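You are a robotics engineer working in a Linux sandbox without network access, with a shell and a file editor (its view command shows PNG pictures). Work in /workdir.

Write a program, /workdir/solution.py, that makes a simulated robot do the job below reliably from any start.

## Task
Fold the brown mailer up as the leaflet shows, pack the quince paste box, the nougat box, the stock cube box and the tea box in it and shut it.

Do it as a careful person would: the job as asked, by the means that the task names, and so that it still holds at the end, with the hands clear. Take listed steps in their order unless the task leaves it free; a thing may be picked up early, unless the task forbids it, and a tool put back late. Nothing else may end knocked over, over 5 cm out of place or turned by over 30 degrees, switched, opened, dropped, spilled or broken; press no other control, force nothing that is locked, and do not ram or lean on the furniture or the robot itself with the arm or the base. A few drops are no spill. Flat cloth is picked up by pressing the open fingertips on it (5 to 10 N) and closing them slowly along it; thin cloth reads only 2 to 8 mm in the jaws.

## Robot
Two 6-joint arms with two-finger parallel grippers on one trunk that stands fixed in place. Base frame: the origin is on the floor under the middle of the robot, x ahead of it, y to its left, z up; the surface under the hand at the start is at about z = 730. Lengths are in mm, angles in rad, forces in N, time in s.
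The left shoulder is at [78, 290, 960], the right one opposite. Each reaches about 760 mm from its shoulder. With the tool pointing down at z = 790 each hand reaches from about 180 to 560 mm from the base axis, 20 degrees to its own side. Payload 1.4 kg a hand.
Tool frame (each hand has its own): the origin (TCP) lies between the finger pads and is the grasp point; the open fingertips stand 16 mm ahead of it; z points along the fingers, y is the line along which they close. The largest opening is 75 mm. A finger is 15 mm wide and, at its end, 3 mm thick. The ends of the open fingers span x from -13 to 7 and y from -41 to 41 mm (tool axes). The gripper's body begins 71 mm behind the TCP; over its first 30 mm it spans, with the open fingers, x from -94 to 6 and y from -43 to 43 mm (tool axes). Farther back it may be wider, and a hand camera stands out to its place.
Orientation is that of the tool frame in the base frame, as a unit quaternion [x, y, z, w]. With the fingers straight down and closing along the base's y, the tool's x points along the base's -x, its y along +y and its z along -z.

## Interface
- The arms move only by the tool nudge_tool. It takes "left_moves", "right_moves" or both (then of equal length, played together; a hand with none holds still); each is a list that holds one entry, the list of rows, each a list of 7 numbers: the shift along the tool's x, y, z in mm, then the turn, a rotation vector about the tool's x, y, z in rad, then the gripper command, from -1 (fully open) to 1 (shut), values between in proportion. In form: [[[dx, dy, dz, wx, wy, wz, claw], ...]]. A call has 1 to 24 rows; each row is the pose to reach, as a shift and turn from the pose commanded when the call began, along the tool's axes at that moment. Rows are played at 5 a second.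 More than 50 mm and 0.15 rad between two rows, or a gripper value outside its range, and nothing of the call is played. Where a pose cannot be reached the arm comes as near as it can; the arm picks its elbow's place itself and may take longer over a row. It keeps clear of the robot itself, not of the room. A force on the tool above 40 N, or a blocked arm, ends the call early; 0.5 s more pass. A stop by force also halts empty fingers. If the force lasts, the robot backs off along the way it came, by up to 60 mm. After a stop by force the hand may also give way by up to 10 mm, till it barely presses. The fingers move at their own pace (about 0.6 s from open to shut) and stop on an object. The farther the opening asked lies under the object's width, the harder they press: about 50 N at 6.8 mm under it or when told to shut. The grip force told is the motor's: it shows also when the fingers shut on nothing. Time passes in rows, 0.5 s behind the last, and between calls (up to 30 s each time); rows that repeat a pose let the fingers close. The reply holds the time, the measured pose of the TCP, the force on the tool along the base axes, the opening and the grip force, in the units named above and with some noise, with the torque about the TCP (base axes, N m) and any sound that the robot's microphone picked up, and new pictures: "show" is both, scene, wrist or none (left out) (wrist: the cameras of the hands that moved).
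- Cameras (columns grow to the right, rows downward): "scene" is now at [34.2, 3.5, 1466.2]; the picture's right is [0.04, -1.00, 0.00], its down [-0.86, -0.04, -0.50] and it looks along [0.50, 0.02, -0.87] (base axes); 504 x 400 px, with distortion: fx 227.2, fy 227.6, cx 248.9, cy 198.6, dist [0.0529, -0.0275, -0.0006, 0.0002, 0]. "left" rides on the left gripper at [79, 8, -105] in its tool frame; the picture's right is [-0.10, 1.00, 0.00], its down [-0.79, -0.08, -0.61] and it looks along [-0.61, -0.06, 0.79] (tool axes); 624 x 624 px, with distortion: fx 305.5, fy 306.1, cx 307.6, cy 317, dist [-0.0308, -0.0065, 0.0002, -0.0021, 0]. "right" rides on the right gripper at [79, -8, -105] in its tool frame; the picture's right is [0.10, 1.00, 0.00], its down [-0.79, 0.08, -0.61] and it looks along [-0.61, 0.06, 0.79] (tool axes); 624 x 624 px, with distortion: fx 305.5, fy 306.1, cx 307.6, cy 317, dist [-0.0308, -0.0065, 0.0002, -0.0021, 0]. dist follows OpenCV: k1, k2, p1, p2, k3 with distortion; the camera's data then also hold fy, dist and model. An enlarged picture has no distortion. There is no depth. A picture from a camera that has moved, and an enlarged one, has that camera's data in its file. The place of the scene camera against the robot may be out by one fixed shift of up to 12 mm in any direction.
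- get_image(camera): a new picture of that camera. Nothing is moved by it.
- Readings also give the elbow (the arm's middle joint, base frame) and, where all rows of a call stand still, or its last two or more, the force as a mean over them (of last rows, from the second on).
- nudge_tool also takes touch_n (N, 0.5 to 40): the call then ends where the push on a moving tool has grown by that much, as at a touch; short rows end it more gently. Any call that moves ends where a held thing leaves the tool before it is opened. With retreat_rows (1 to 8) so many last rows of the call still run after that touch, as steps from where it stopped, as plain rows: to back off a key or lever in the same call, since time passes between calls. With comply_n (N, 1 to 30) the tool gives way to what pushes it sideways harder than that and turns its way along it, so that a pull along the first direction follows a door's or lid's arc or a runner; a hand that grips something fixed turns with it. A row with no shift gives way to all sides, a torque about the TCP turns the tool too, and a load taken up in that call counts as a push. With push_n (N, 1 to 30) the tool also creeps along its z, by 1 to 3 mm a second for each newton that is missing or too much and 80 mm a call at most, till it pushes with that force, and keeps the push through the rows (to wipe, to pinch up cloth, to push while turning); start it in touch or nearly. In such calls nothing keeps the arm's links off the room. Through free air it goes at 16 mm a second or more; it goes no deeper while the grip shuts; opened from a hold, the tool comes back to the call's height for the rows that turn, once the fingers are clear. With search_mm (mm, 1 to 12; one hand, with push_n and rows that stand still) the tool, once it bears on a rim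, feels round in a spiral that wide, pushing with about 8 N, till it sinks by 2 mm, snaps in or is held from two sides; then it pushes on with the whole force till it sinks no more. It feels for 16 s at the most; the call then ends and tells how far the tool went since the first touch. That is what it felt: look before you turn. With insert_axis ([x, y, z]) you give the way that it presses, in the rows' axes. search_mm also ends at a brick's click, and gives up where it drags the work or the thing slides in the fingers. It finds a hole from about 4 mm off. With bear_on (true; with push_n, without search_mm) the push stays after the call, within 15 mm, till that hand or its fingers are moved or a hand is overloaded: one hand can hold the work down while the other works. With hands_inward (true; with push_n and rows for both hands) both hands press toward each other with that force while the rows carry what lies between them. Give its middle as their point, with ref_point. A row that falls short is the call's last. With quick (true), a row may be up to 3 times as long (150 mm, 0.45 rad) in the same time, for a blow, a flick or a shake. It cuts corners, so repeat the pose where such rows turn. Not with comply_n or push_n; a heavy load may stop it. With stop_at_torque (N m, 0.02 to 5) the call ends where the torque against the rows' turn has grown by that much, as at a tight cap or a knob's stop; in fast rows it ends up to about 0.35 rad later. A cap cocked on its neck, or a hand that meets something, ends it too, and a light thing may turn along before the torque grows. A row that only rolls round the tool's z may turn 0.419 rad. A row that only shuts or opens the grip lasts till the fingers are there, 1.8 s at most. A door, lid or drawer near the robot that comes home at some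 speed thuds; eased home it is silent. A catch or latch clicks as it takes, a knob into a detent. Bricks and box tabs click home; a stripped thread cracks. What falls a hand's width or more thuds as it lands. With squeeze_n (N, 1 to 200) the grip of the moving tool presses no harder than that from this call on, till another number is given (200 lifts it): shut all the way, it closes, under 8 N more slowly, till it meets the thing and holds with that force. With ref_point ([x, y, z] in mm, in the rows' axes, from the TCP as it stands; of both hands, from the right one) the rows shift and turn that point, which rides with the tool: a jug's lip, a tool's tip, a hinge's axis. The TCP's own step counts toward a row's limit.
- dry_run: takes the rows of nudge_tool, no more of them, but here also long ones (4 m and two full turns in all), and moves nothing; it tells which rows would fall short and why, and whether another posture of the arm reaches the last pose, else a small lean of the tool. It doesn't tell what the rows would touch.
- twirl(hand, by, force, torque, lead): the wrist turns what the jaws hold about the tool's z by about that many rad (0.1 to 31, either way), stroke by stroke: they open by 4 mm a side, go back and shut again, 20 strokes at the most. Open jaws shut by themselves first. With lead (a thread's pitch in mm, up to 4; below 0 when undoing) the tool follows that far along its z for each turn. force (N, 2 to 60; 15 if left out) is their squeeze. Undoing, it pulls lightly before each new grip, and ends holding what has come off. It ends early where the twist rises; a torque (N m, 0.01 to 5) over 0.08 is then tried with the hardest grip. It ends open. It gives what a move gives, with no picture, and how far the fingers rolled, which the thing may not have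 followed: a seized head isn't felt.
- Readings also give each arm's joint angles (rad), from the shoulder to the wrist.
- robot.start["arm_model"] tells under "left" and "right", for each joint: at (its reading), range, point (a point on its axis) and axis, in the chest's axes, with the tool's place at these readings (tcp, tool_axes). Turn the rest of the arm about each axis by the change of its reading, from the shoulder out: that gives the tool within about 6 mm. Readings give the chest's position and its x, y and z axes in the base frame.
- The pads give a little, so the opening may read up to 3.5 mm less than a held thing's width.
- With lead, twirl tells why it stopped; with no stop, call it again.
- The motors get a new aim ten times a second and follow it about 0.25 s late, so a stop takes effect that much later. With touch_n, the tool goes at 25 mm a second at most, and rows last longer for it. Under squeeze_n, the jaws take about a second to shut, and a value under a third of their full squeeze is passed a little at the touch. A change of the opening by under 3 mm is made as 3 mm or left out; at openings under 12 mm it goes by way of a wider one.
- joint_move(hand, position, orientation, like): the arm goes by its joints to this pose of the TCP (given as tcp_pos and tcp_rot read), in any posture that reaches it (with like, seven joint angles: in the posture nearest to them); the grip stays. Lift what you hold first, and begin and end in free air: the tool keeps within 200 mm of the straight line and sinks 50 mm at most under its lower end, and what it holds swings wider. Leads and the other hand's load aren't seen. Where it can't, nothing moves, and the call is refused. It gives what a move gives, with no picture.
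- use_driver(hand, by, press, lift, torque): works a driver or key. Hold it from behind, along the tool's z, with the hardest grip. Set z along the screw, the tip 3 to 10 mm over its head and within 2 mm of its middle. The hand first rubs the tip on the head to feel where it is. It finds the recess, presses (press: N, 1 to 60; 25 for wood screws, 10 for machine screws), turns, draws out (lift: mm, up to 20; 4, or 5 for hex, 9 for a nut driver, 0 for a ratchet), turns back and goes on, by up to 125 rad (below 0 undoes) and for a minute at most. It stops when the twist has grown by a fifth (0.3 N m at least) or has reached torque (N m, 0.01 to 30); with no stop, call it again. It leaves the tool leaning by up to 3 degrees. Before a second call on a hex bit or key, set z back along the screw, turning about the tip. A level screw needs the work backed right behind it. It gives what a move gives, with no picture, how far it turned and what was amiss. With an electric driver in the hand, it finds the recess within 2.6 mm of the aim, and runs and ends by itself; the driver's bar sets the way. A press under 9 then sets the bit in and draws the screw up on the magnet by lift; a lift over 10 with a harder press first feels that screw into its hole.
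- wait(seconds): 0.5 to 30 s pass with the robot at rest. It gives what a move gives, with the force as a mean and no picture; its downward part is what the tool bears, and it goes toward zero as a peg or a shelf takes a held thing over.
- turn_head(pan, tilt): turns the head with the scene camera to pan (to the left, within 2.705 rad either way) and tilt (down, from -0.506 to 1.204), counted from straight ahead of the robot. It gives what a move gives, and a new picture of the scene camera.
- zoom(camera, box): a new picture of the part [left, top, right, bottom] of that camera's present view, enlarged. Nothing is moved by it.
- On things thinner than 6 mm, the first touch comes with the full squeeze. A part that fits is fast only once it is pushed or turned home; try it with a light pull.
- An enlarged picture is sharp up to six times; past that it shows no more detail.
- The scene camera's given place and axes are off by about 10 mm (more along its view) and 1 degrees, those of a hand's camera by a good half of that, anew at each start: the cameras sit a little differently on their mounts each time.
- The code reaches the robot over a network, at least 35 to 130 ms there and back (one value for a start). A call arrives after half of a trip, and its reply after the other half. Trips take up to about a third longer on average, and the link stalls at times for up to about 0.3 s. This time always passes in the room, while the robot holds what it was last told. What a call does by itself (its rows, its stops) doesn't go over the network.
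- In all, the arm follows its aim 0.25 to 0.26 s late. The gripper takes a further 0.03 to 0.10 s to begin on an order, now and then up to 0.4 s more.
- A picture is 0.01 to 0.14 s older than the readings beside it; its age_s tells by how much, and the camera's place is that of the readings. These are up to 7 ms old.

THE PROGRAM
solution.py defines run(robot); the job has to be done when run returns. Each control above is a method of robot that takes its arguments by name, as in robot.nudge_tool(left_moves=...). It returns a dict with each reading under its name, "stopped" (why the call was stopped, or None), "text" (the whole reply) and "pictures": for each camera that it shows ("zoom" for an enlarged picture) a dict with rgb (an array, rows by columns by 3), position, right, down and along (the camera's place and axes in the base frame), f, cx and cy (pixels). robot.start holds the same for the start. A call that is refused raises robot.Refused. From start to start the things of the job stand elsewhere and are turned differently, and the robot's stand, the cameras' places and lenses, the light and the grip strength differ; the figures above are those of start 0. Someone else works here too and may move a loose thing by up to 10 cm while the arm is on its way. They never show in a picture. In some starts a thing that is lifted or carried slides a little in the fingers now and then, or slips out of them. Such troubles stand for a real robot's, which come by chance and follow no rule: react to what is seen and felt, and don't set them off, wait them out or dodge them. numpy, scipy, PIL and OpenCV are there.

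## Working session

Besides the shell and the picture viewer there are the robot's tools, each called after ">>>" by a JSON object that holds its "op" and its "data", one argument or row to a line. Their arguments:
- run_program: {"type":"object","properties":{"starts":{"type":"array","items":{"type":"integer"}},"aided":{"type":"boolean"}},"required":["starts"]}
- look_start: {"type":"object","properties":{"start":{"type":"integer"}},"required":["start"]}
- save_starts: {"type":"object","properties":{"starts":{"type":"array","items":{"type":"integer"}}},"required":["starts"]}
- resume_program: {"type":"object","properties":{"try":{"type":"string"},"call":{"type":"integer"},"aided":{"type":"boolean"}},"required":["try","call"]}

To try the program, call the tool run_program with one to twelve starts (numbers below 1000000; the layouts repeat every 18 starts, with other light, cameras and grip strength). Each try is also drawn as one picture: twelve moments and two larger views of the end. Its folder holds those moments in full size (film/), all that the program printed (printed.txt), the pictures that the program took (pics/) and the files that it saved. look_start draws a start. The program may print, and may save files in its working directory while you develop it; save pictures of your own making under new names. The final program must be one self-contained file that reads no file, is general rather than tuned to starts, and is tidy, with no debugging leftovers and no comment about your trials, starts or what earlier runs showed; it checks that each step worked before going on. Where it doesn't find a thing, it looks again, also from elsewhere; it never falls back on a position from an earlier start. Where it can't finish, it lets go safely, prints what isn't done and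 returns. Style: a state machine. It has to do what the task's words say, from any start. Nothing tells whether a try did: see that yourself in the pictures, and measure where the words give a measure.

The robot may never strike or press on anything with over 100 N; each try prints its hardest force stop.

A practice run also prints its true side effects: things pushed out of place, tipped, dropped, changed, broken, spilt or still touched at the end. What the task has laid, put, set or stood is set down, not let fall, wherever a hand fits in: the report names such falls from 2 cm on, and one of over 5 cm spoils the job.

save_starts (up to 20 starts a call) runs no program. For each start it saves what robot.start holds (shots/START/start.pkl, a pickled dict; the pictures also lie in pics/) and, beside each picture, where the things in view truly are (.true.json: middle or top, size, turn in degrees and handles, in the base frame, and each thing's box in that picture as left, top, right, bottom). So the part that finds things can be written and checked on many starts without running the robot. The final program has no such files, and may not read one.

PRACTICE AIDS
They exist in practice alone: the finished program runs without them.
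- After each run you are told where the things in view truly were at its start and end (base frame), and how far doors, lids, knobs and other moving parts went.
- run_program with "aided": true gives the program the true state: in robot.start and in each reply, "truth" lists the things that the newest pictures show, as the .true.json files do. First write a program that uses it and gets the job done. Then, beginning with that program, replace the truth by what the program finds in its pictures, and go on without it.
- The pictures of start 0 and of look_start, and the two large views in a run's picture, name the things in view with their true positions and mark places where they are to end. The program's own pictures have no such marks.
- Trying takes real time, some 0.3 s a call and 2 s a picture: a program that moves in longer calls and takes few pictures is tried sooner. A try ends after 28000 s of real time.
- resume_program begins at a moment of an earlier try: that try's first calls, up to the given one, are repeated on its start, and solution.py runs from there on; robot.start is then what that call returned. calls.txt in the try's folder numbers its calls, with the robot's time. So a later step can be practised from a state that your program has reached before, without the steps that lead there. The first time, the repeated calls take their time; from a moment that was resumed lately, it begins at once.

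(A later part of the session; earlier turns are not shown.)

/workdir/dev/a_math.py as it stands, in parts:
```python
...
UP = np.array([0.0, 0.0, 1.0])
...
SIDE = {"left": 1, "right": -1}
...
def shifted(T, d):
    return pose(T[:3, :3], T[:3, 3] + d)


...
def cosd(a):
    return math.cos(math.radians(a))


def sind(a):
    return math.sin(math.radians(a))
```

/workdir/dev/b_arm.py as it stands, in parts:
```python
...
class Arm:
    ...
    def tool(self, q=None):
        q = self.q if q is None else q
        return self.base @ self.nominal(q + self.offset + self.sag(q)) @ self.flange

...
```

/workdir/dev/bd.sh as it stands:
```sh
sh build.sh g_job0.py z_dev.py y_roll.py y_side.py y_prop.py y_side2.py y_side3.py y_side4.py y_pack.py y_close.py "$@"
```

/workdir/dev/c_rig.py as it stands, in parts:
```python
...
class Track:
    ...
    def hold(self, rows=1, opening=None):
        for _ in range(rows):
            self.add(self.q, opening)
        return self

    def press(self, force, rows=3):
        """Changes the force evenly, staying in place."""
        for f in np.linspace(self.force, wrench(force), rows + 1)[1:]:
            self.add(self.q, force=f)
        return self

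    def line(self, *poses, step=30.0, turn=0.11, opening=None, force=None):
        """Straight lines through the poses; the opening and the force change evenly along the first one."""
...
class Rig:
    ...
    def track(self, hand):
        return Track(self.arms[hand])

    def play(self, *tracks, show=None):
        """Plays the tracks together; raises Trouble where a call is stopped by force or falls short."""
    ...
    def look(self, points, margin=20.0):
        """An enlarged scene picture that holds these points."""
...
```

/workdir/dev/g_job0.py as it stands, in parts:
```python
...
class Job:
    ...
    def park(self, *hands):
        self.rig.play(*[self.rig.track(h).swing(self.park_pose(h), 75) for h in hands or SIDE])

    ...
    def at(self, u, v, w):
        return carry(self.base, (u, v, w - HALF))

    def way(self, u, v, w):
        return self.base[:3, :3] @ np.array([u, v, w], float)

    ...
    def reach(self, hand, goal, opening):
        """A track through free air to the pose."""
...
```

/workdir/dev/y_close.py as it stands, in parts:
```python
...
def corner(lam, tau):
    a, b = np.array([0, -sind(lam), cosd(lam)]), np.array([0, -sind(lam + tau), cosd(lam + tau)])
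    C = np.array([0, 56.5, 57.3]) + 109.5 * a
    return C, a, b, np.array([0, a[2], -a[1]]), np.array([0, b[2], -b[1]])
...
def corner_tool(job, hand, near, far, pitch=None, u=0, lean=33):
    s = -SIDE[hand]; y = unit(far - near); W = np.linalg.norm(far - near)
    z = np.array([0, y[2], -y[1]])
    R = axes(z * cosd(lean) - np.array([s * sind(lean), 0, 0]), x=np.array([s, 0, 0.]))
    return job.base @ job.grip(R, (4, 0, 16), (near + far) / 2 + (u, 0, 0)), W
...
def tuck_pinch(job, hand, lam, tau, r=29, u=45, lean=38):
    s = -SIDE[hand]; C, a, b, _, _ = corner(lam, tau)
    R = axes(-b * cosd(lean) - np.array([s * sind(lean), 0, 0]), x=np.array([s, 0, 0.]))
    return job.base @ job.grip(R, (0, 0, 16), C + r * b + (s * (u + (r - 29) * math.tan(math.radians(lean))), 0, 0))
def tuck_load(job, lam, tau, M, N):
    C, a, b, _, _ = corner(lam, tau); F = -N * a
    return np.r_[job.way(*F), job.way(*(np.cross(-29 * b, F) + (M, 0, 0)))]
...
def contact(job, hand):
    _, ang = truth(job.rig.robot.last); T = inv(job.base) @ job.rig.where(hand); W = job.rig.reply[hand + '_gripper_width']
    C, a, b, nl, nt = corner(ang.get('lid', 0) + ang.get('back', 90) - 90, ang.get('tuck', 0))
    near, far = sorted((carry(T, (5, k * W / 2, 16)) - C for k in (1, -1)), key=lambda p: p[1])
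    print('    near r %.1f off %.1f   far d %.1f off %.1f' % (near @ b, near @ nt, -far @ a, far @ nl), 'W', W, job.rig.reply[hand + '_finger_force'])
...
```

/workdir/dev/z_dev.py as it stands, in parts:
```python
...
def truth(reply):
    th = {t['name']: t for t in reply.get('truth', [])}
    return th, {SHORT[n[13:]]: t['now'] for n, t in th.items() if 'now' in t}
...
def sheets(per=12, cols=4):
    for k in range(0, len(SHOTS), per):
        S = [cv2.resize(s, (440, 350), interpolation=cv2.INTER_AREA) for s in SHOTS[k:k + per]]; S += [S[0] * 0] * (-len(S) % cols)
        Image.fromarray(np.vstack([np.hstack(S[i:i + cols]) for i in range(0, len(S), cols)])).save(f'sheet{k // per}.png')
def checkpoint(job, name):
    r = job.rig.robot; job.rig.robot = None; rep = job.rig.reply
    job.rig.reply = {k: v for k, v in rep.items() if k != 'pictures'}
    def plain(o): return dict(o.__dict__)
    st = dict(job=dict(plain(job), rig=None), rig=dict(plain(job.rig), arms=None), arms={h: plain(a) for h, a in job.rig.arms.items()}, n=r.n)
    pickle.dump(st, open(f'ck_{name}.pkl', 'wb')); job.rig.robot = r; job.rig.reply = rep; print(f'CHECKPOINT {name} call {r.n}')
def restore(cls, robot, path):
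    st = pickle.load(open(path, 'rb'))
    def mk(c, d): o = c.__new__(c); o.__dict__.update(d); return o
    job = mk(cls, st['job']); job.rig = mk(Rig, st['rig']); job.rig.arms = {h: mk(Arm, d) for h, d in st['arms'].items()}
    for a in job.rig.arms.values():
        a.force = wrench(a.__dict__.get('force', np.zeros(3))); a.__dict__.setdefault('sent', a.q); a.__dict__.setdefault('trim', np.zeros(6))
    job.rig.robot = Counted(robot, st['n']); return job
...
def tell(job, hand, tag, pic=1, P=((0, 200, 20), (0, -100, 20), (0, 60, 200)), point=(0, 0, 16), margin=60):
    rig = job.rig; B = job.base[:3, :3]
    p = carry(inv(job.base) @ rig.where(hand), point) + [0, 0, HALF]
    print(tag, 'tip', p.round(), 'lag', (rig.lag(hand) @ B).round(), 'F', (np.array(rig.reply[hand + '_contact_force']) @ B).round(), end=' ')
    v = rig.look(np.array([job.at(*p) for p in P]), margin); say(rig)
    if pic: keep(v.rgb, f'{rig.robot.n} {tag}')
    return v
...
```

View /workdir/runs/067_start11/sheet0.png

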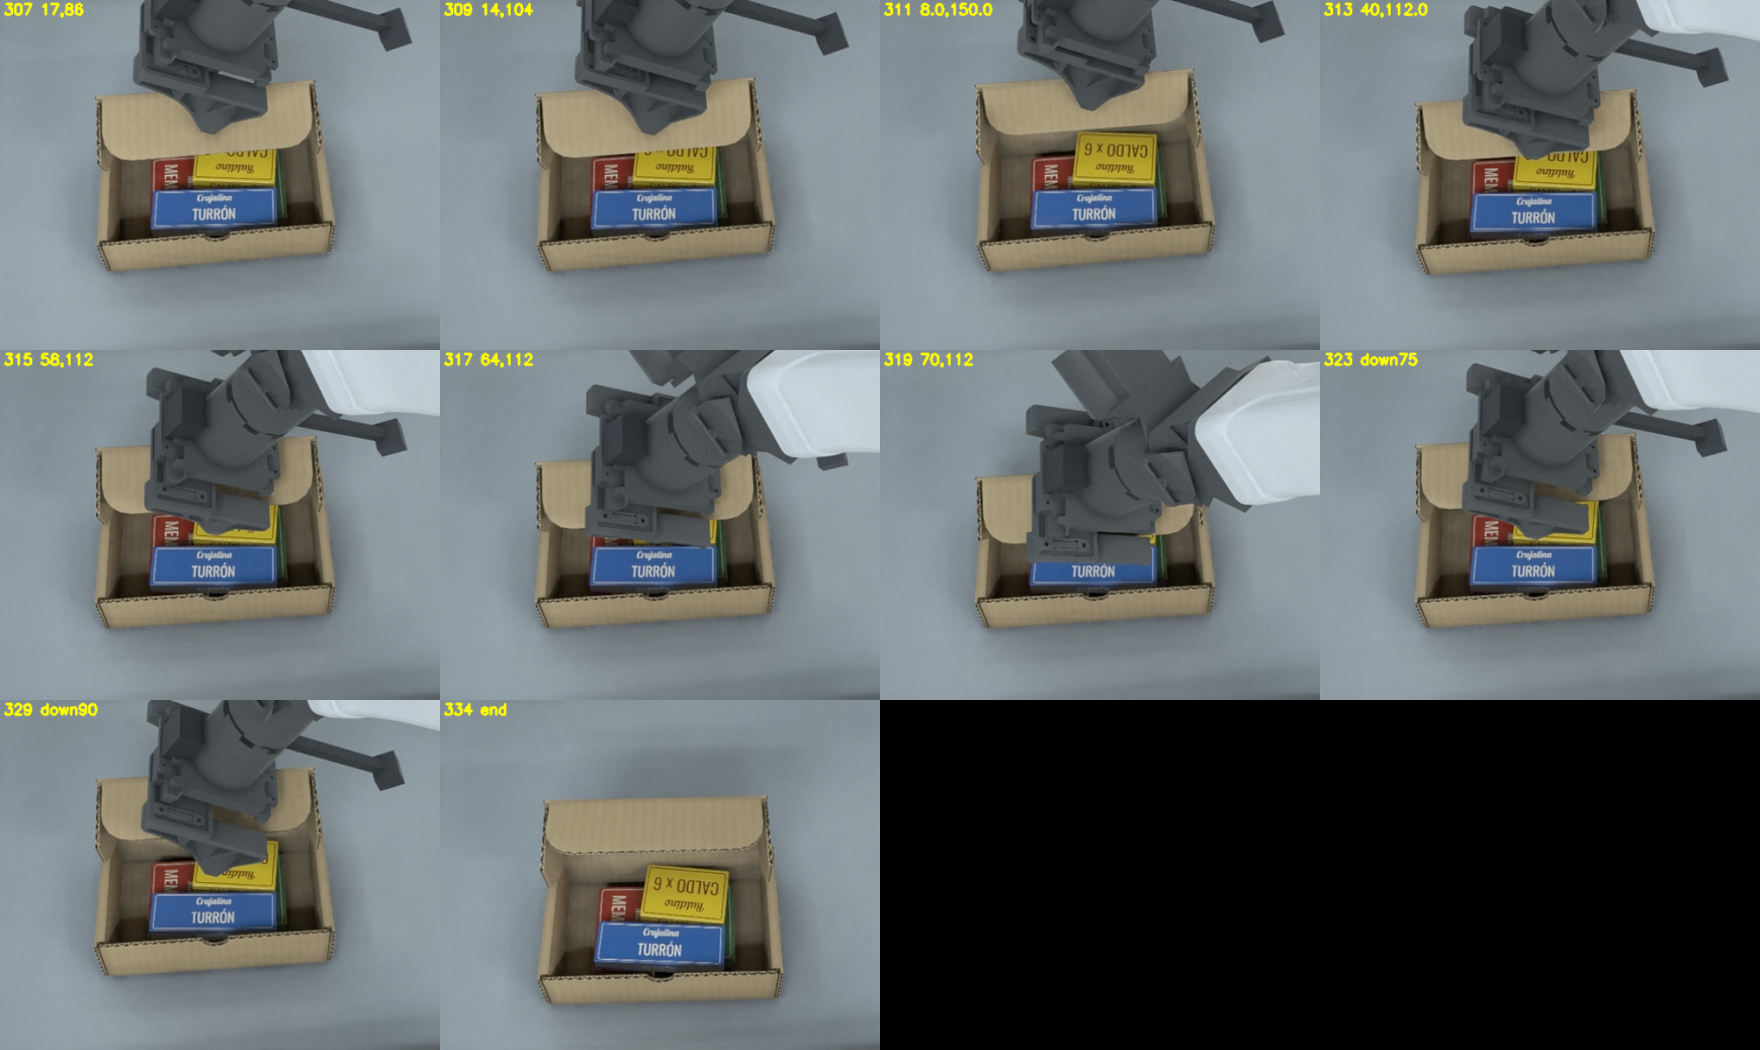

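```bash
cd /workdir/dev; cat >> y_close.py <<'EOF'
def lid_pinch(job, hand, lam, W, d=33):
    s = -SIDE[hand]; C, a, b, nl, nt = corner(lam, 0); far = C - d * a + 1.4 * nl
    T = corner_tool(job, hand, far - W * nl, far)[0]
    return T
def soft_corner(job, hand, lam, tau, r, d2, lpeak, tpeak, off=0):
    C, a, b, nl, nt = corner(lam, tau)
    near, far = C + r * b + (1.4 + off) * nt, C - d2 * a + (1.4 + off) * nl
    spring = lambda x, peak: np.clip((x - 0.57 * peak + 6) / (0.43 * peak + 6), 0, 1)
    Fn = 220 / r * spring(tau, tpeak); Ff = max(0, 236 * spring(lam, lpeak) - Fn * (r + 109.5 * cosd(tau))) / (109.5 - d2)
    M = np.cross((near - far) / 2, -Fn * nt + Ff * nl)
    return *corner_tool(job, hand, near, far), np.r_[job.way(*(-Fn * nt - Ff * nl)), job.way(*M)]
def finish(job, hand, goal=112):
    rig = job.rig
    t = rig.track(hand).line(lid_pinch(job, hand, 12, 14), opening=14, step=3, force=(0, 0, -3)).hold(1).line(lid_pinch(job, hand, 12, 7), opening=7, step=3).hold(2)
    rig.play(t); tell(job, hand, 'pinched', 1, BOX); contact(job, hand)
    t = rig.track(hand)
    for lam in (18, 26, 34, 42, 50, 57, 62):
        d = 76 * sind(lam); F = min(5, 236 / d); t.line(lid_pinch(job, hand, lam, 7), force=np.r_[0, 0, -F, job.way(236 - F * d, 0, 0)], step=8)
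    rig.play(t.hold(1)); tell(job, hand, 'turned', 1, BOX); contact(job, hand)
    t = rig.track(hand)
    for lam in (54, 46, 38, 32): t.line(lid_pinch(job, hand, lam, 7), force=(0, 0, -(lam - 30) / 10), step=8)
    for tau in (150, 135, 120, goal):
        T, W, F = soft_corner(job, hand, 33, tau, 34, np.interp(tau, (goal, 150), (40, 34)), 62, 168); t.line(T, opening=W, force=F, step=5)
    rig.play(t.hold(1)); tell(job, hand, 'opened', 1, BOX); contact(job, hand)
    checkpoint(job, 'opened')
    for part in ((38, 43, 48), (53, 58), (61, 64), (67, 70)):
        t = rig.track(hand)
        for lam in part:
            T, W, F = soft_corner(job, hand, lam, goal, 34, 40, 62, 168); t.line(T, opening=W, force=F, step=5)
        rig.play(t.hold(1)); tell(job, hand, f'lid{lam}', 1, BOX); contact(job, hand)
    checkpoint(job, 'entered')
    for lam, pitch, F in ((72, 65, 4), (74, 80, 4), (78, 95, 5), (83, 100, 6), (90, 100, 8)):
        C, a, b, nl, nt = corner(lam, 90); far = C - 40 * a + 1.4 * nl
        T, W = corner_tool(job, hand, far - 55 * np.array([0, sind(pitch), cosd(pitch)]), far)
        rig.play(rig.track(hand).line(T, opening=W, step=4, force=(0, 0, -F)).hold(1)); tell(job, hand, f'down{lam}', lam in (74, 90), BOX)
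    checkpoint(job, 'down')
    rig.play(rig.track(hand).press((0, 0, 0)).line(shifted(T, UP * 15), step=4).line(shifted(T, job.way(0, 0, 110)))); tell(job, hand, 'free', 1, BOX)
EOF
cat > x36.py <<'EOF'
def run(robot):
    global BOX
    job = restore(Job, robot, '/workdir/runs/067_start11/ck_squeezed.pkl'); rig = job.rig
    BOX = ((-120, -60, 0), (120, -60, 0), (120, 60, 0), (-120, 60, 0), (0, 60, 150))
    HIDE.extend(['ear', 'inner', 'outer', 'top', 'wing'])
    try:
        finish(job, 'right')
        job.angles.update(lid=90, tuck=90); job.park('right'); rig.robot.wait(seconds=30); tell(job, 'right', 'end', 1, BOX)
    finally:
        sheets()
EOF
sh bd.sh x36.py
```

```text
(no output)
```

>>> {"op": "resume_program", "data": {
  "try": "067_start11",
  "call": 311,
  "aided": true
}}

```text
start 11: the program ran to its end; ended at 677 s after 30 calls; force stops 0; side effects: none; picture: runs/068_start11/film.png
truly, at the start (base frame, mm): brown mailer middle [392.0, 9.0, 731.0], turned -80.0 degrees; quince paste box middle [584.0, 423.0, 739.0], turned 153.0 degrees; brown mailer inside top [396.0, 10.0, 733.0], turned -80.0 degrees; nougat box middle [426.0, -305.0, 739.0], turned -129.0 degrees; stock cube box middle [591.0, 259.0, 739.0], turned -99.0 degrees; tea box middle [580.0, -180.0, 739.0], turned -139.0 degrees; brown mailer left inner wall middle [360.0, 197.0, 731.0], turned to 0.0 degrees (shut 90.0, open 0.0); brown mailer left wall top middle [365.0, 166.0, 731.0], turned to 0.0 degrees (shut 90.0, open 0.0); brown mailer left outer wall middle [370.0, 135.0, 731.0], turned to -0.0 degrees (shut 90.0, open 0.0); brown mailer left front ear middle [289.0, 113.0, 731.0], turned to -0.0 degrees (shut 90.0, open 0.0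); brown mailer left back ear middle [454.0, 142.0, 731.0], turned to 0.0 degrees (shut 90.0, open 0.0); brown mailer right front ear middle [330.0, -123.0, 731.0], turned to -0.0 degrees (shut 90.0, open 0.0); brown mailer front wall middle [309.0, -5.0, 731.0], turned to 0.0 degrees (shut 90.0, open 0.0); brown mailer right outer wall middle [414.0, -116.0, 731.0], turned to -0.0 degrees (shut 90.0, open 0.0); brown mailer left lid wing middle [541.0, 145.0, 731.0], turned to 0.0 degrees (shut 90.0, open 0.0); brown mailer right wall top middle [419.0, -147.0, 731.0], turned to 0.0 degrees (shut 90.0, open 0.0)
truly, at the end (base frame, mm): brown mailer middle [409.0, 5.0, 731.0], turned -90.0 degrees; quince paste box middle [409.0, 40.0, 742.0], turned 179.0 degrees; brown mailer inside top [413.0, 5.0, 733.0], turned -90.0 degrees; nougat box middle [386.0, 7.0, 761.0], turned -94.0 degrees; stock cube box middle [434.0, -14.0, 761.0], turned 82.0 degrees; tea box middle [415.0, -32.0, 742.0], turned 179.0 degrees; brown mailer left wall top middle [410.0, 101.0, 789.0], turned to 81.2 degrees (shut 90.0, open 0.0); brown mailer left lid wing middle [408.0, 93.0, 804.0], turned to 87.9 degrees (shut 90.0, open 0.0); brown mailer right wall top middle [409.0, -90.0, 789.0], turned to 81.4 degrees (shut 90.0, open 0.0); brown mailer right lid wing middle [406.0, -82.0, 804.0], turned to 87.9 degrees (shut 90.0, open 0.0); brown mailer left outer wall middle [410.0, 104.0, 760.0], turned to 89.6 degrees (shut 90.0, open 0.0); brown mailer left inner wall middle [410.0, 97.0, 762.0], turned to 98.0 degrees (shut 90.0, open 0.0); brown mailer right outer wall middle [409.0, -93.0, 760.0], turned to 89.6 degrees (shut 90.0, open 0.0)
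truly, parts that move: brown mailer left inner wall turns from 90 (shut) to 0 (open) degrees: 0 at the start, 0 to 98 on the way, 98 at the end; brown mailer left wall top turns from 90 (shut) to 0 (open) degrees: 0 at the start, 0 to 81.2 on the way, 81.2 at the end; brown mailer left outer wall turns from 90 (shut) to 0 (open) degrees: -0 at the start, -0 to 89.6 on the way, 89.6 at the end; brown mailer left front ear turns from 90 (shut) to 0 (open) degrees: -0 at the start, -0 to 89.5 on the way, 89.5 at the end; brown mailer left back ear turns from 90 (shut) to 0 (open) degrees: 0 at the start, 0 to 89.5 on the way, 89.5 at the end; brown mailer right front ear turns from 90 (shut) to 0 (open) degrees: -0 at the start, -0 to -0 on the way, -0 at the end; brown mailer front wall turns from 90 (shut) to 0 (open) degrees: 0 at the start, 0 to 89.5 on the way, 89.4 at the end; brown mailer right outer wall turns from 90 (shut) to 0 (open) degrees: -0 at the start, -0 to 89.6 on the way, 89.6 at the end
   <312> stopped in row 7 (right hand): the held thing left the tool; the commanded pose is now the measured one
pinched tip [ -0.  33. 134.] lag [ 3. -5. -1.] F [ 0. -0.  4.] [314]  [408.0, 4.0, 731.0] -90.0 0 back=91 front=89 lid=12 tuck=172
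    near r 34.6 off 4.2   far d 33.9 off -2.8 W 6.2 52.7
turned tip [ -1. -17.  88.] lag [ 2. -3. -6.] F [ 0. -2.  5.] [316]  [410.0, 5.0, 731.0] -90.0 0 back=91 front=89 lid=63 tuck=172
    near r 33.9 off 4.2   far d 33.3 off -2.7 W 6.2 53.0
opened tip [ -0.   4. 121.] lag [ 3.  5. -2.] F [ 1. -2.  1.] [318]  [411.0, 5.0, 731.0] -90.0 0 back=90 front=89 lid=31 tuck=121
    near r 36.3 off 0.7   far d 44.6 off 3.4 W 43.8 0.2
CHECKPOINT opened call 318
lid48 tip [ -2. -13. 103.] lag [ 1.  3. -3.] F [-1.  1.  1.] [320]  [411.0, 5.0, 731.0] -90.0 0 back=91 front=90 lid=47 tuck=122
    near r 36.8 off 3.3   far d 44.6 off 1.0 W 44.0 1.1
lid58 tip [ -1. -21.  90.] lag [ 2.  2. -3.] F [-2.  2.  1.] [322]  [411.0, 5.0, 731.0] -90.0 0 back=91 front=90 lid=56 tuck=122
    near r 37.2 off 4.5   far d 43.7 off -0.2 W 44.0 1.1
lid64 tip [ -1. -24.  81.] lag [ 3.  2. -3.] F [-1.  2.  2.] [324]  [411.0, 5.0, 731.0] -90.0 0 back=91 front=90 lid=63 tuck=121
    near r 37.0 off 4.7   far d 43.4 off -0.4 W 44.0 1.0
lid70 tip [ -0. -26.  73.] lag [ 3.  2. -1.] F [-0.  1.  4.] [326]  [411.0, 5.0, 731.0] -90.0 0 back=91 front=90 lid=67 tuck=121
    near r 38.5 off 5.0   far d 43.1 off -1.2 W 44.0 1.4
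CHECKPOINT entered call 326
down72 tip [  0. -29.  70.] lag [ 4.  5. -1.] F [1. 0. 3.] [328]  [410.0, 5.0, 731.0] -90.0 0 back=91 front=90 lid=69 tuck=110
down74 tip [  1. -33.  73.] lag [ 4.  4. -3.] F [ 1. -1.  2.] [330]  [410.0, 5.0, 731.0] -90.0 0 back=91 front=90 lid=73 tuck=102
down78 tip [  1. -33.  73.] lag [ 4.  5. -6.] F [ 1. -3.  1.] [332]  [410.0, 5.0, 731.0] -90.0 0 back=91 front=90 lid=81 tuck=102
down83 tip [  1. -33.  67.] lag [ 4.  5. -8.] F [ 0. -0.  3.] [334]  [410.0, 5.0, 731.0] -90.0 0 back=91 front=89 lid=89 tuck=102
down90 tip [  1. -34.  63.] lag [ 4.  5. -3.] F [ 1. -1. 11.] [336]  [410.0, 5.0, 731.0] -90.0 0 back=91 front=89 lid=92 tuck=101
CHECKPOINT down call 336
free tip [ -1. -39. 172.] lag [ 2.  1. -4.] F [ 1.  0. -1.] [338]  [409.0, 5.0, 731.0] -90.0 0 back=91 front=89 lid=53 tuck=102
end tip [ 472. -116.  214.] lag [-2. -1.  0.] F [1. 3. 1.] [341]  [409.0, 5.0, 731.0] -90.0 0
```

View /workdir/runs/068_start11/sheet0.png

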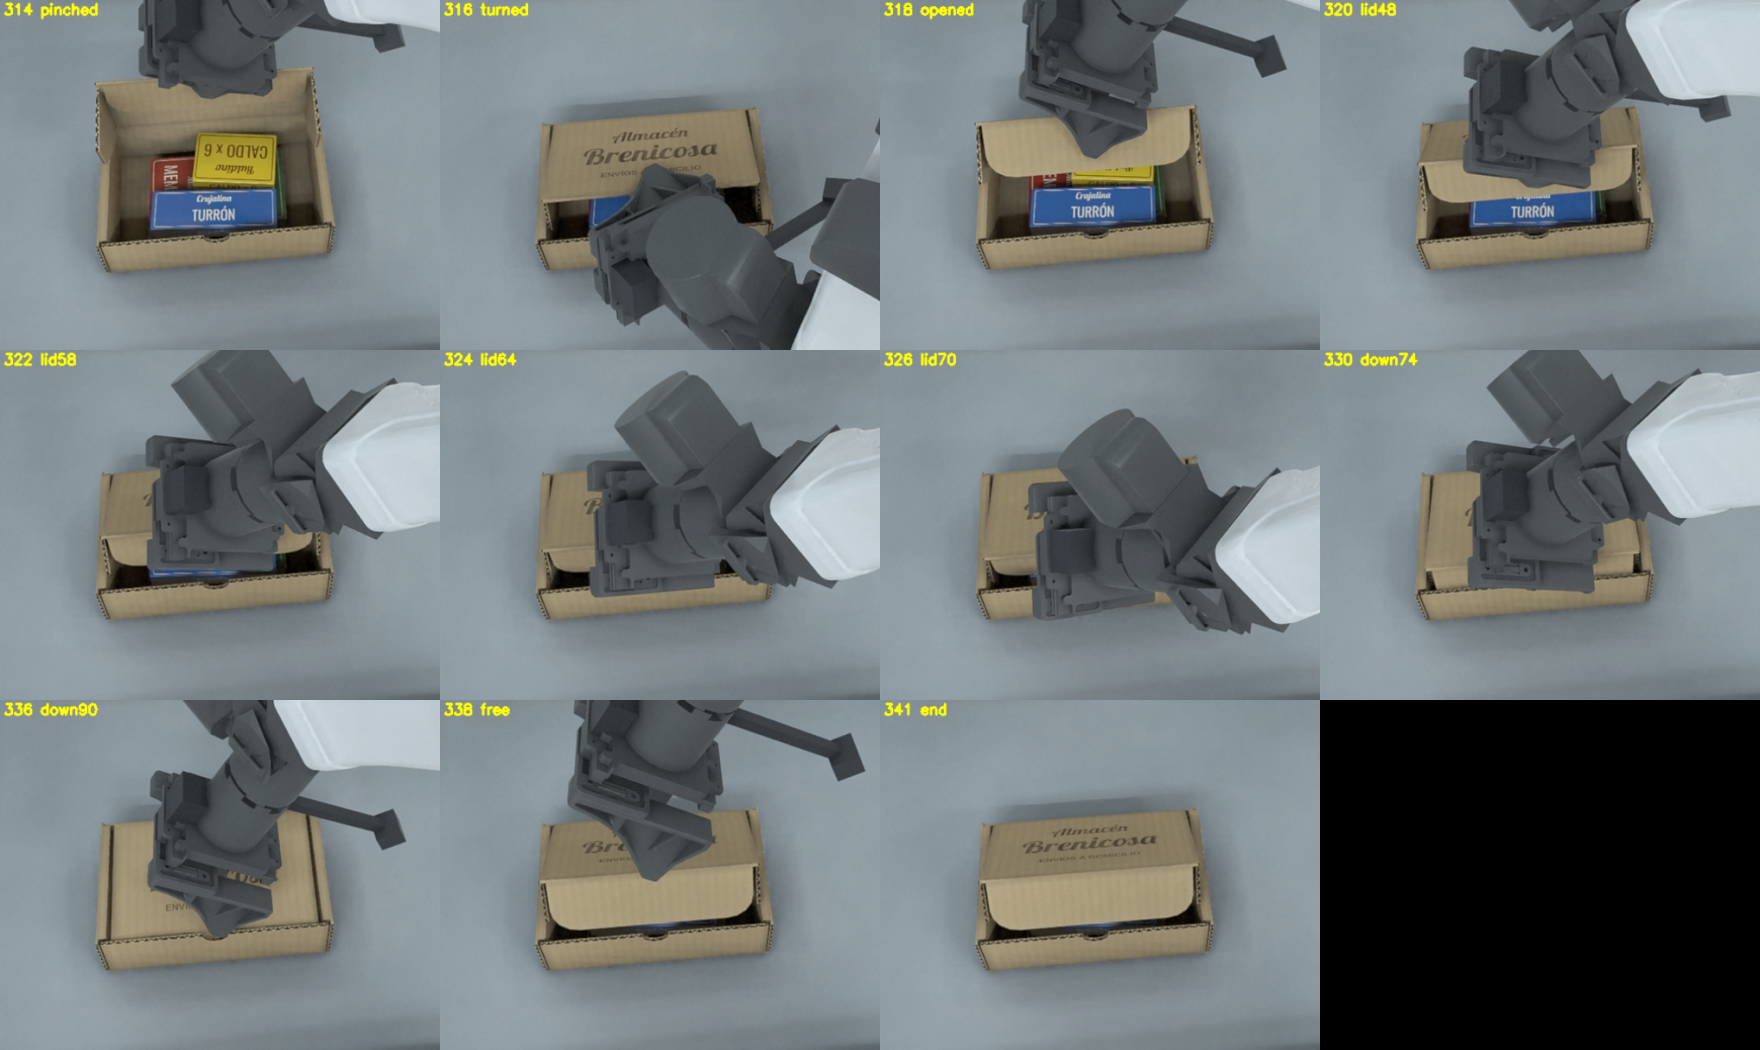

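```bash
cd /workdir/dev; cat > x37.py <<'EOF'
def run(robot):
    global BOX
    job = restore(Job, robot, '/workdir/runs/068_start11/ck_down.pkl'); rig = job.rig; hand = 'right'
    BOX = ((-120, -60, 0), (120, -60, 0), (120, 60, 0), (-120, 60, 0), (0, 60, 150))
    HIDE.extend(['ear', 'inner', 'outer', 'top'])
    T = rig.arms[hand].tool()
    for _ in range(3): rig.robot.wait(seconds=30)
    rig.play(rig.track(hand).press((0, 0, 0)).line(shifted(T, UP * 15), step=4).line(shifted(T, job.way(0, 0, 110)))); tell(job, hand, 'free', 0, BOX)
    for _ in range(2): rig.robot.wait(seconds=30); tell(job, hand, 'free', 0, BOX)
EOF
sh bd.sh x37.py
```

```text
(no output)
```

>>> {"op": "resume_program", "data": {
  "try": "068_start11",
  "call": 336,
  "aided": true
}}

```text
start 11: the program ran to its end; ended at 796 s after 9 calls; force stops 0; side effects: none; picture: runs/069_start11/film.png
truly, at the start (base frame, mm): brown mailer middle [392.0, 9.0, 731.0], turned -80.0 degrees; quince paste box middle [584.0, 423.0, 739.0], turned 153.0 degrees; brown mailer inside top [396.0, 10.0, 733.0], turned -80.0 degrees; nougat box middle [426.0, -305.0, 739.0], turned -129.0 degrees; stock cube box middle [591.0, 259.0, 739.0], turned -99.0 degrees; tea box middle [580.0, -180.0, 739.0], turned -139.0 degrees; brown mailer left inner wall middle [360.0, 197.0, 731.0], turned to 0.0 degrees (shut 90.0, open 0.0); brown mailer left wall top middle [365.0, 166.0, 731.0], turned to 0.0 degrees (shut 90.0, open 0.0); brown mailer left outer wall middle [370.0, 135.0, 731.0], turned to -0.0 degrees (shut 90.0, open 0.0); brown mailer left front ear middle [289.0, 113.0, 731.0], turned to -0.0 degrees (shut 90.0, open 0.0); brown mailer left back ear middle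 [454.0, 142.0, 731.0], turned to 0.0 degrees (shut 90.0, open 0.0); brown mailer right front ear middle [330.0, -123.0, 731.0], turned to -0.0 degrees (shut 90.0, open 0.0); brown mailer front wall middle [309.0, -5.0, 731.0], turned to 0.0 degrees (shut 90.0, open 0.0); brown mailer right outer wall middle [414.0, -116.0, 731.0], turned to -0.0 degrees (shut 90.0, open 0.0); brown mailer left lid wing middle [541.0, 145.0, 731.0], turned to 0.0 degrees (shut 90.0, open 0.0); brown mailer right wall top middle [419.0, -147.0, 731.0], turned to 0.0 degrees (shut 90.0, open 0.0)
truly, at the end (base frame, mm): brown mailer middle [410.0, 5.0, 731.0], turned -90.0 degrees; quince paste box middle [410.0, 40.0, 742.0], turned 179.0 degrees; brown mailer inside top [414.0, 5.0, 733.0], turned -90.0 degrees; nougat box middle [386.0, 7.0, 761.0], turned -94.0 degrees; stock cube box middle [434.0, -14.0, 761.0], turned 82.0 degrees; brown mailer lid middle [410.0, 5.0, 786.0], turned to 91.3 degrees (shut 90.0, open 0.0); brown mailer tuck flap middle [361.0, 6.0, 759.0], turned to 100.5 degrees (shut 90.0, open 0.0); brown mailer right wall top middle [409.0, -90.0, 789.0], turned to 81.5 degrees (shut 90.0, open 0.0); brown mailer front wall middle [353.0, 6.0, 760.0], turned to 89.5 degrees (shut 90.0, open 0.0); brown mailer left wall top middle [411.0, 101.0, 789.0], turned to 81.2 degrees (shut 90.0, open 0.0); brown mailer right lid wing middle [409.0, -82.0, 765.0], turned to 88.9 degrees (shut 90.0, open 0.0); brown mailer right inner wall middle [409.0, -86.0, 761.0], turned to 97.7 degrees (shut 90.0, open 0.0); brown mailer back wall middle [466.0, 5.0, 760.0], turned to 91.3 degrees (shut 90.0, open 0.0); brown mailer left lid wing middle [411.0, 93.0, 765.0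], turned to 88.9 degrees (shut 90.0, open 0.0); brown mailer right outer wall middle [409.0, -93.0, 760.0], turned to 89.6 degrees (shut 90.0, open 0.0); brown mailer left inner wall middle [411.0, 97.0, 762.0], turned to 98.0 degrees (shut 90.0, open 0.0)
truly, parts that move: brown mailer left inner wall turns from 90 (shut) to 0 (open) degrees: 0 at the start, 0 to 98 on the way, 98 at the end; brown mailer left wall top turns from 90 (shut) to 0 (open) degrees: 0 at the start, 0 to 81.2 on the way, 81.2 at the end; brown mailer left outer wall turns from 90 (shut) to 0 (open) degrees: -0 at the start, -0 to -0 on the way, -0 at the end; brown mailer left front ear turns from 90 (shut) to 0 (open) degrees: -0 at the start, -0 to 89.5 on the way, 89.5 at the end; brown mailer left back ear turns from 90 (shut) to 0 (open) degrees: 0 at the start, 0 to 0 on the way, 0 at the end; brown mailer right front ear turns from 90 (shut) to 0 (open) degrees: -0 at the start, -0 to -0 on the way, -0 at the end; brown mailer front wall turns from 90 (shut) to 0 (open) degrees: 0 at the start, 0 to 89.5 on the way, 89.5 at the end; brown mailer right outer wall turns from 90 (shut) to 0 (open) degrees: -0 at the start, -0 to 89.6 on the way, 89.6 at the end
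free tip [ -1. -39. 173.] lag [ 2.  1. -4.] F [-1. -1. -2.] [341]  [410.0, 5.0, 731.0] -90.0 0 back=91 front=90 Lwing=89 lid=91 Rwing=89 tuck=100
free tip [ -1. -39. 173.] lag [ 2.  1. -4.] F [-1. -1. -2.] [343]  [410.0, 5.0, 731.0] -90.0 0 back=91 front=90 Lwing=89 lid=91 Rwing=89 tuck=100
free tip [ -1. -39. 173.] lag [ 2.  1. -4.] F [-1. -1. -2.] [345]  [410.0, 5.0, 731.0] -90.0 0 back=91 front=90 Lwing=89 lid=91 Rwing=89 tuck=100
```

```bash
cd /workdir/dev; cat > x37.py <<'EOF'
def run(robot):
    global BOX
    job = restore(Job, robot, '/workdir/runs/063_start11/ck_wings.pkl'); rig = job.rig; hand = 'right'
    BOX = ((-120, -60, 0), (120, -60, 0), (120, 60, 0), (-120, 60, 0), (0, 60, 150))
    P = lambda tau, r=29: tuck_pinch(job, hand, 0, tau, r=r, u=5, lean=27)
    def angle():
        rig.look(np.array([job.at(*p) for p in BOX]), 60); return truth(rig.robot.last)[1].get('tuck', -1)
    now = 0
    rig.play(job.reach(hand, P(0, 75), 40))
    for peak, held, T in ((80, 80, 0), (60, 60, 10), (60, 60, 20), (60, 60, 60), (80, 80, 10), (80, 80, 20), (80, 80, 60), (30, 30, 0), (30, 30, 30)):
        rig.play(rig.track(hand).line(P(now, 75), P(now), step=12).hold(1).hold(4, 0))
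        t = rig.track(hand)
        for tau in np.linspace(now, peak, 8)[1:]: t.line(P(tau), force=tuck_load(job, 0, tau, 150 * np.sign(peak - now), 4))
        t0 = rig.play(t.hold(1))['time']; a = angle()
        for _ in range(T // 10): rig.robot.wait(seconds=10)
        b = angle()
        t1 = rig.play(rig.track(hand).press((0, 0, 0), 1).hold(3, 75).line(P(peak * .8, 80)))['time']
        now = angle(); rig.robot.wait(seconds=20); c = angle()
        print(f'held {a:.1f}->{b:.1f} for {t1 - t0:.0f} s: rest {now:.1f}, 20 s later {c:.1f}'); now = c
EOF
sh bd.sh x37.py
```

```text
(no output)
```

>>> {"op": "resume_program", "data": {
  "try": "063_start11",
  "call": 297,
  "aided": true
}}

```text
start 11: the program ran to its end; ended at 1078 s after 94 calls; force stops 0; side effects: none; picture: runs/070_start11/film.png
truly, at the start (base frame, mm): brown mailer middle [392.0, 9.0, 731.0], turned -80.0 degrees; quince paste box middle [584.0, 423.0, 739.0], turned 153.0 degrees; brown mailer inside top [396.0, 10.0, 733.0], turned -80.0 degrees; nougat box middle [426.0, -305.0, 739.0], turned -129.0 degrees; stock cube box middle [591.0, 259.0, 739.0], turned -99.0 degrees; tea box middle [580.0, -180.0, 739.0], turned -139.0 degrees; brown mailer left inner wall middle [360.0, 197.0, 731.0], turned to 0.0 degrees (shut 90.0, open 0.0); brown mailer left wall top middle [365.0, 166.0, 731.0], turned to 0.0 degrees (shut 90.0, open 0.0); brown mailer left outer wall middle [370.0, 135.0, 731.0], turned to -0.0 degrees (shut 90.0, open 0.0); brown mailer left front ear middle [289.0, 113.0, 731.0], turned to -0.0 degrees (shut 90.0, open 0.0); brown mailer left back ear middle [454.0, 142.0, 731.0], turned to 0.0 degrees (shut 90.0, open 0.0);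 brown mailer right front ear middle [330.0, -123.0, 731.0], turned to -0.0 degrees (shut 90.0, open 0.0); brown mailer front wall middle [309.0, -5.0, 731.0], turned to 0.0 degrees (shut 90.0, open 0.0); brown mailer right outer wall middle [414.0, -116.0, 731.0], turned to -0.0 degrees (shut 90.0, open 0.0); brown mailer left lid wing middle [541.0, 145.0, 731.0], turned to 0.0 degrees (shut 90.0, open 0.0); brown mailer right wall top middle [419.0, -147.0, 731.0], turned to 0.0 degrees (shut 90.0, open 0.0)
truly, at the end (base frame, mm): brown mailer middle [409.0, 2.0, 731.0], turned -91.0 degrees; quince paste box middle [408.0, 36.0, 742.0], turned 179.0 degrees; brown mailer inside top [413.0, 2.0, 733.0], turned -91.0 degrees; nougat box middle [385.0, 4.0, 761.0], turned -94.0 degrees; stock cube box middle [432.0, -18.0, 761.0], turned 82.0 degrees; tea box middle [413.0, -35.0, 742.0], turned 179.0 degrees; brown mailer tuck flap middle [454.0, 1.0, 919.0], turned to 36.0 degrees (shut 90.0, open 0.0); brown mailer lid middle [467.0, 1.0, 843.0], turned to -1.3 degrees (shut 90.0, open 0.0); brown mailer right lid wing middle [445.0, -86.0, 845.0], turned to 87.2 degrees (shut 90.0, open 0.0); brown mailer left lid wing middle [447.0, 90.0, 845.0], turned to 87.0 degrees (shut 90.0, open 0.0); brown mailer right wall top middle [408.0, -93.0, 789.0], turned to 81.6 degrees (shut 90.0, open 0.0); brown mailer back wall middle [466.0, 1.0, 760.0], turned to 89.9 degrees (shut 90.0, open 0.0); brown mailer right inner wall middle [408.0, -89.0, 761.0], turned to 97.6 degrees (shut 90.0, open 0.0); brown mailer left wall top middle [410.0, 97.0, 789.0], turned to 81.2 degrees (shut 90.0, open 0.0); brown mailer right outer wall middle [408.0, -97.0, 760.0],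 turned to 89.6 degrees (shut 90.0, open 0.0); brown mailer front wall middle [352.0, 3.0, 760.0], turned to 89.8 degrees (shut 90.0, open 0.0)
truly, parts that move: brown mailer left inner wall turns from 90 (shut) to 0 (open) degrees: 0 at the start, 0 to 98 on the way, 98 at the end; brown mailer left wall top turns from 90 (shut) to 0 (open) degrees: 0 at the start, 0 to 81.2 on the way, 81.2 at the end; brown mailer left outer wall turns from 90 (shut) to 0 (open) degrees: -0 at the start, -0 to 89.6 on the way, 89.6 at the end; brown mailer left front ear turns from 90 (shut) to 0 (open) degrees: -0 at the start, -0 to 89.5 on the way, 89.5 at the end; brown mailer left back ear turns from 90 (shut) to 0 (open) degrees: 0 at the start, 0 to 0 on the way, 0 at the end; brown mailer right front ear turns from 90 (shut) to 0 (open) degrees: -0 at the start, -0 to 89.5 on the way, 89.5 at the end; brown mailer front wall turns from 90 (shut) to 0 (open) degrees: 0 at the start, 0 to 89.8 on the way, 89.8 at the end; brown mailer right outer wall turns from 90 (shut) to 0 (open) degrees: -0 at the start, -0 to 89.6 on the way, 89.6 at the end
held 78.8->78.8 for 3 s: rest 39.4, 20 s later 39.4
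held 58.8->58.8 for 13 s: rest 39.4, 20 s later 39.4
held 60.3->60.3 for 24 s: rest 39.4, 20 s later 39.4
held 59.1->59.3 for 66 s: rest 39.4, 20 s later 39.4
held 78.1->78.1 for 14 s: rest 44.9, 20 s later 44.9
held 78.6->78.5 for 24 s: rest 45.5, 20 s later 45.5
held 77.9->77.7 for 66 s: rest 45.5, 20 s later 45.5
held 29.2->29.2 for 3 s: rest 36.0, 20 s later 36.0
held 32.4->32.4 for 34 s: rest 36.0, 20 s later 36.0
```

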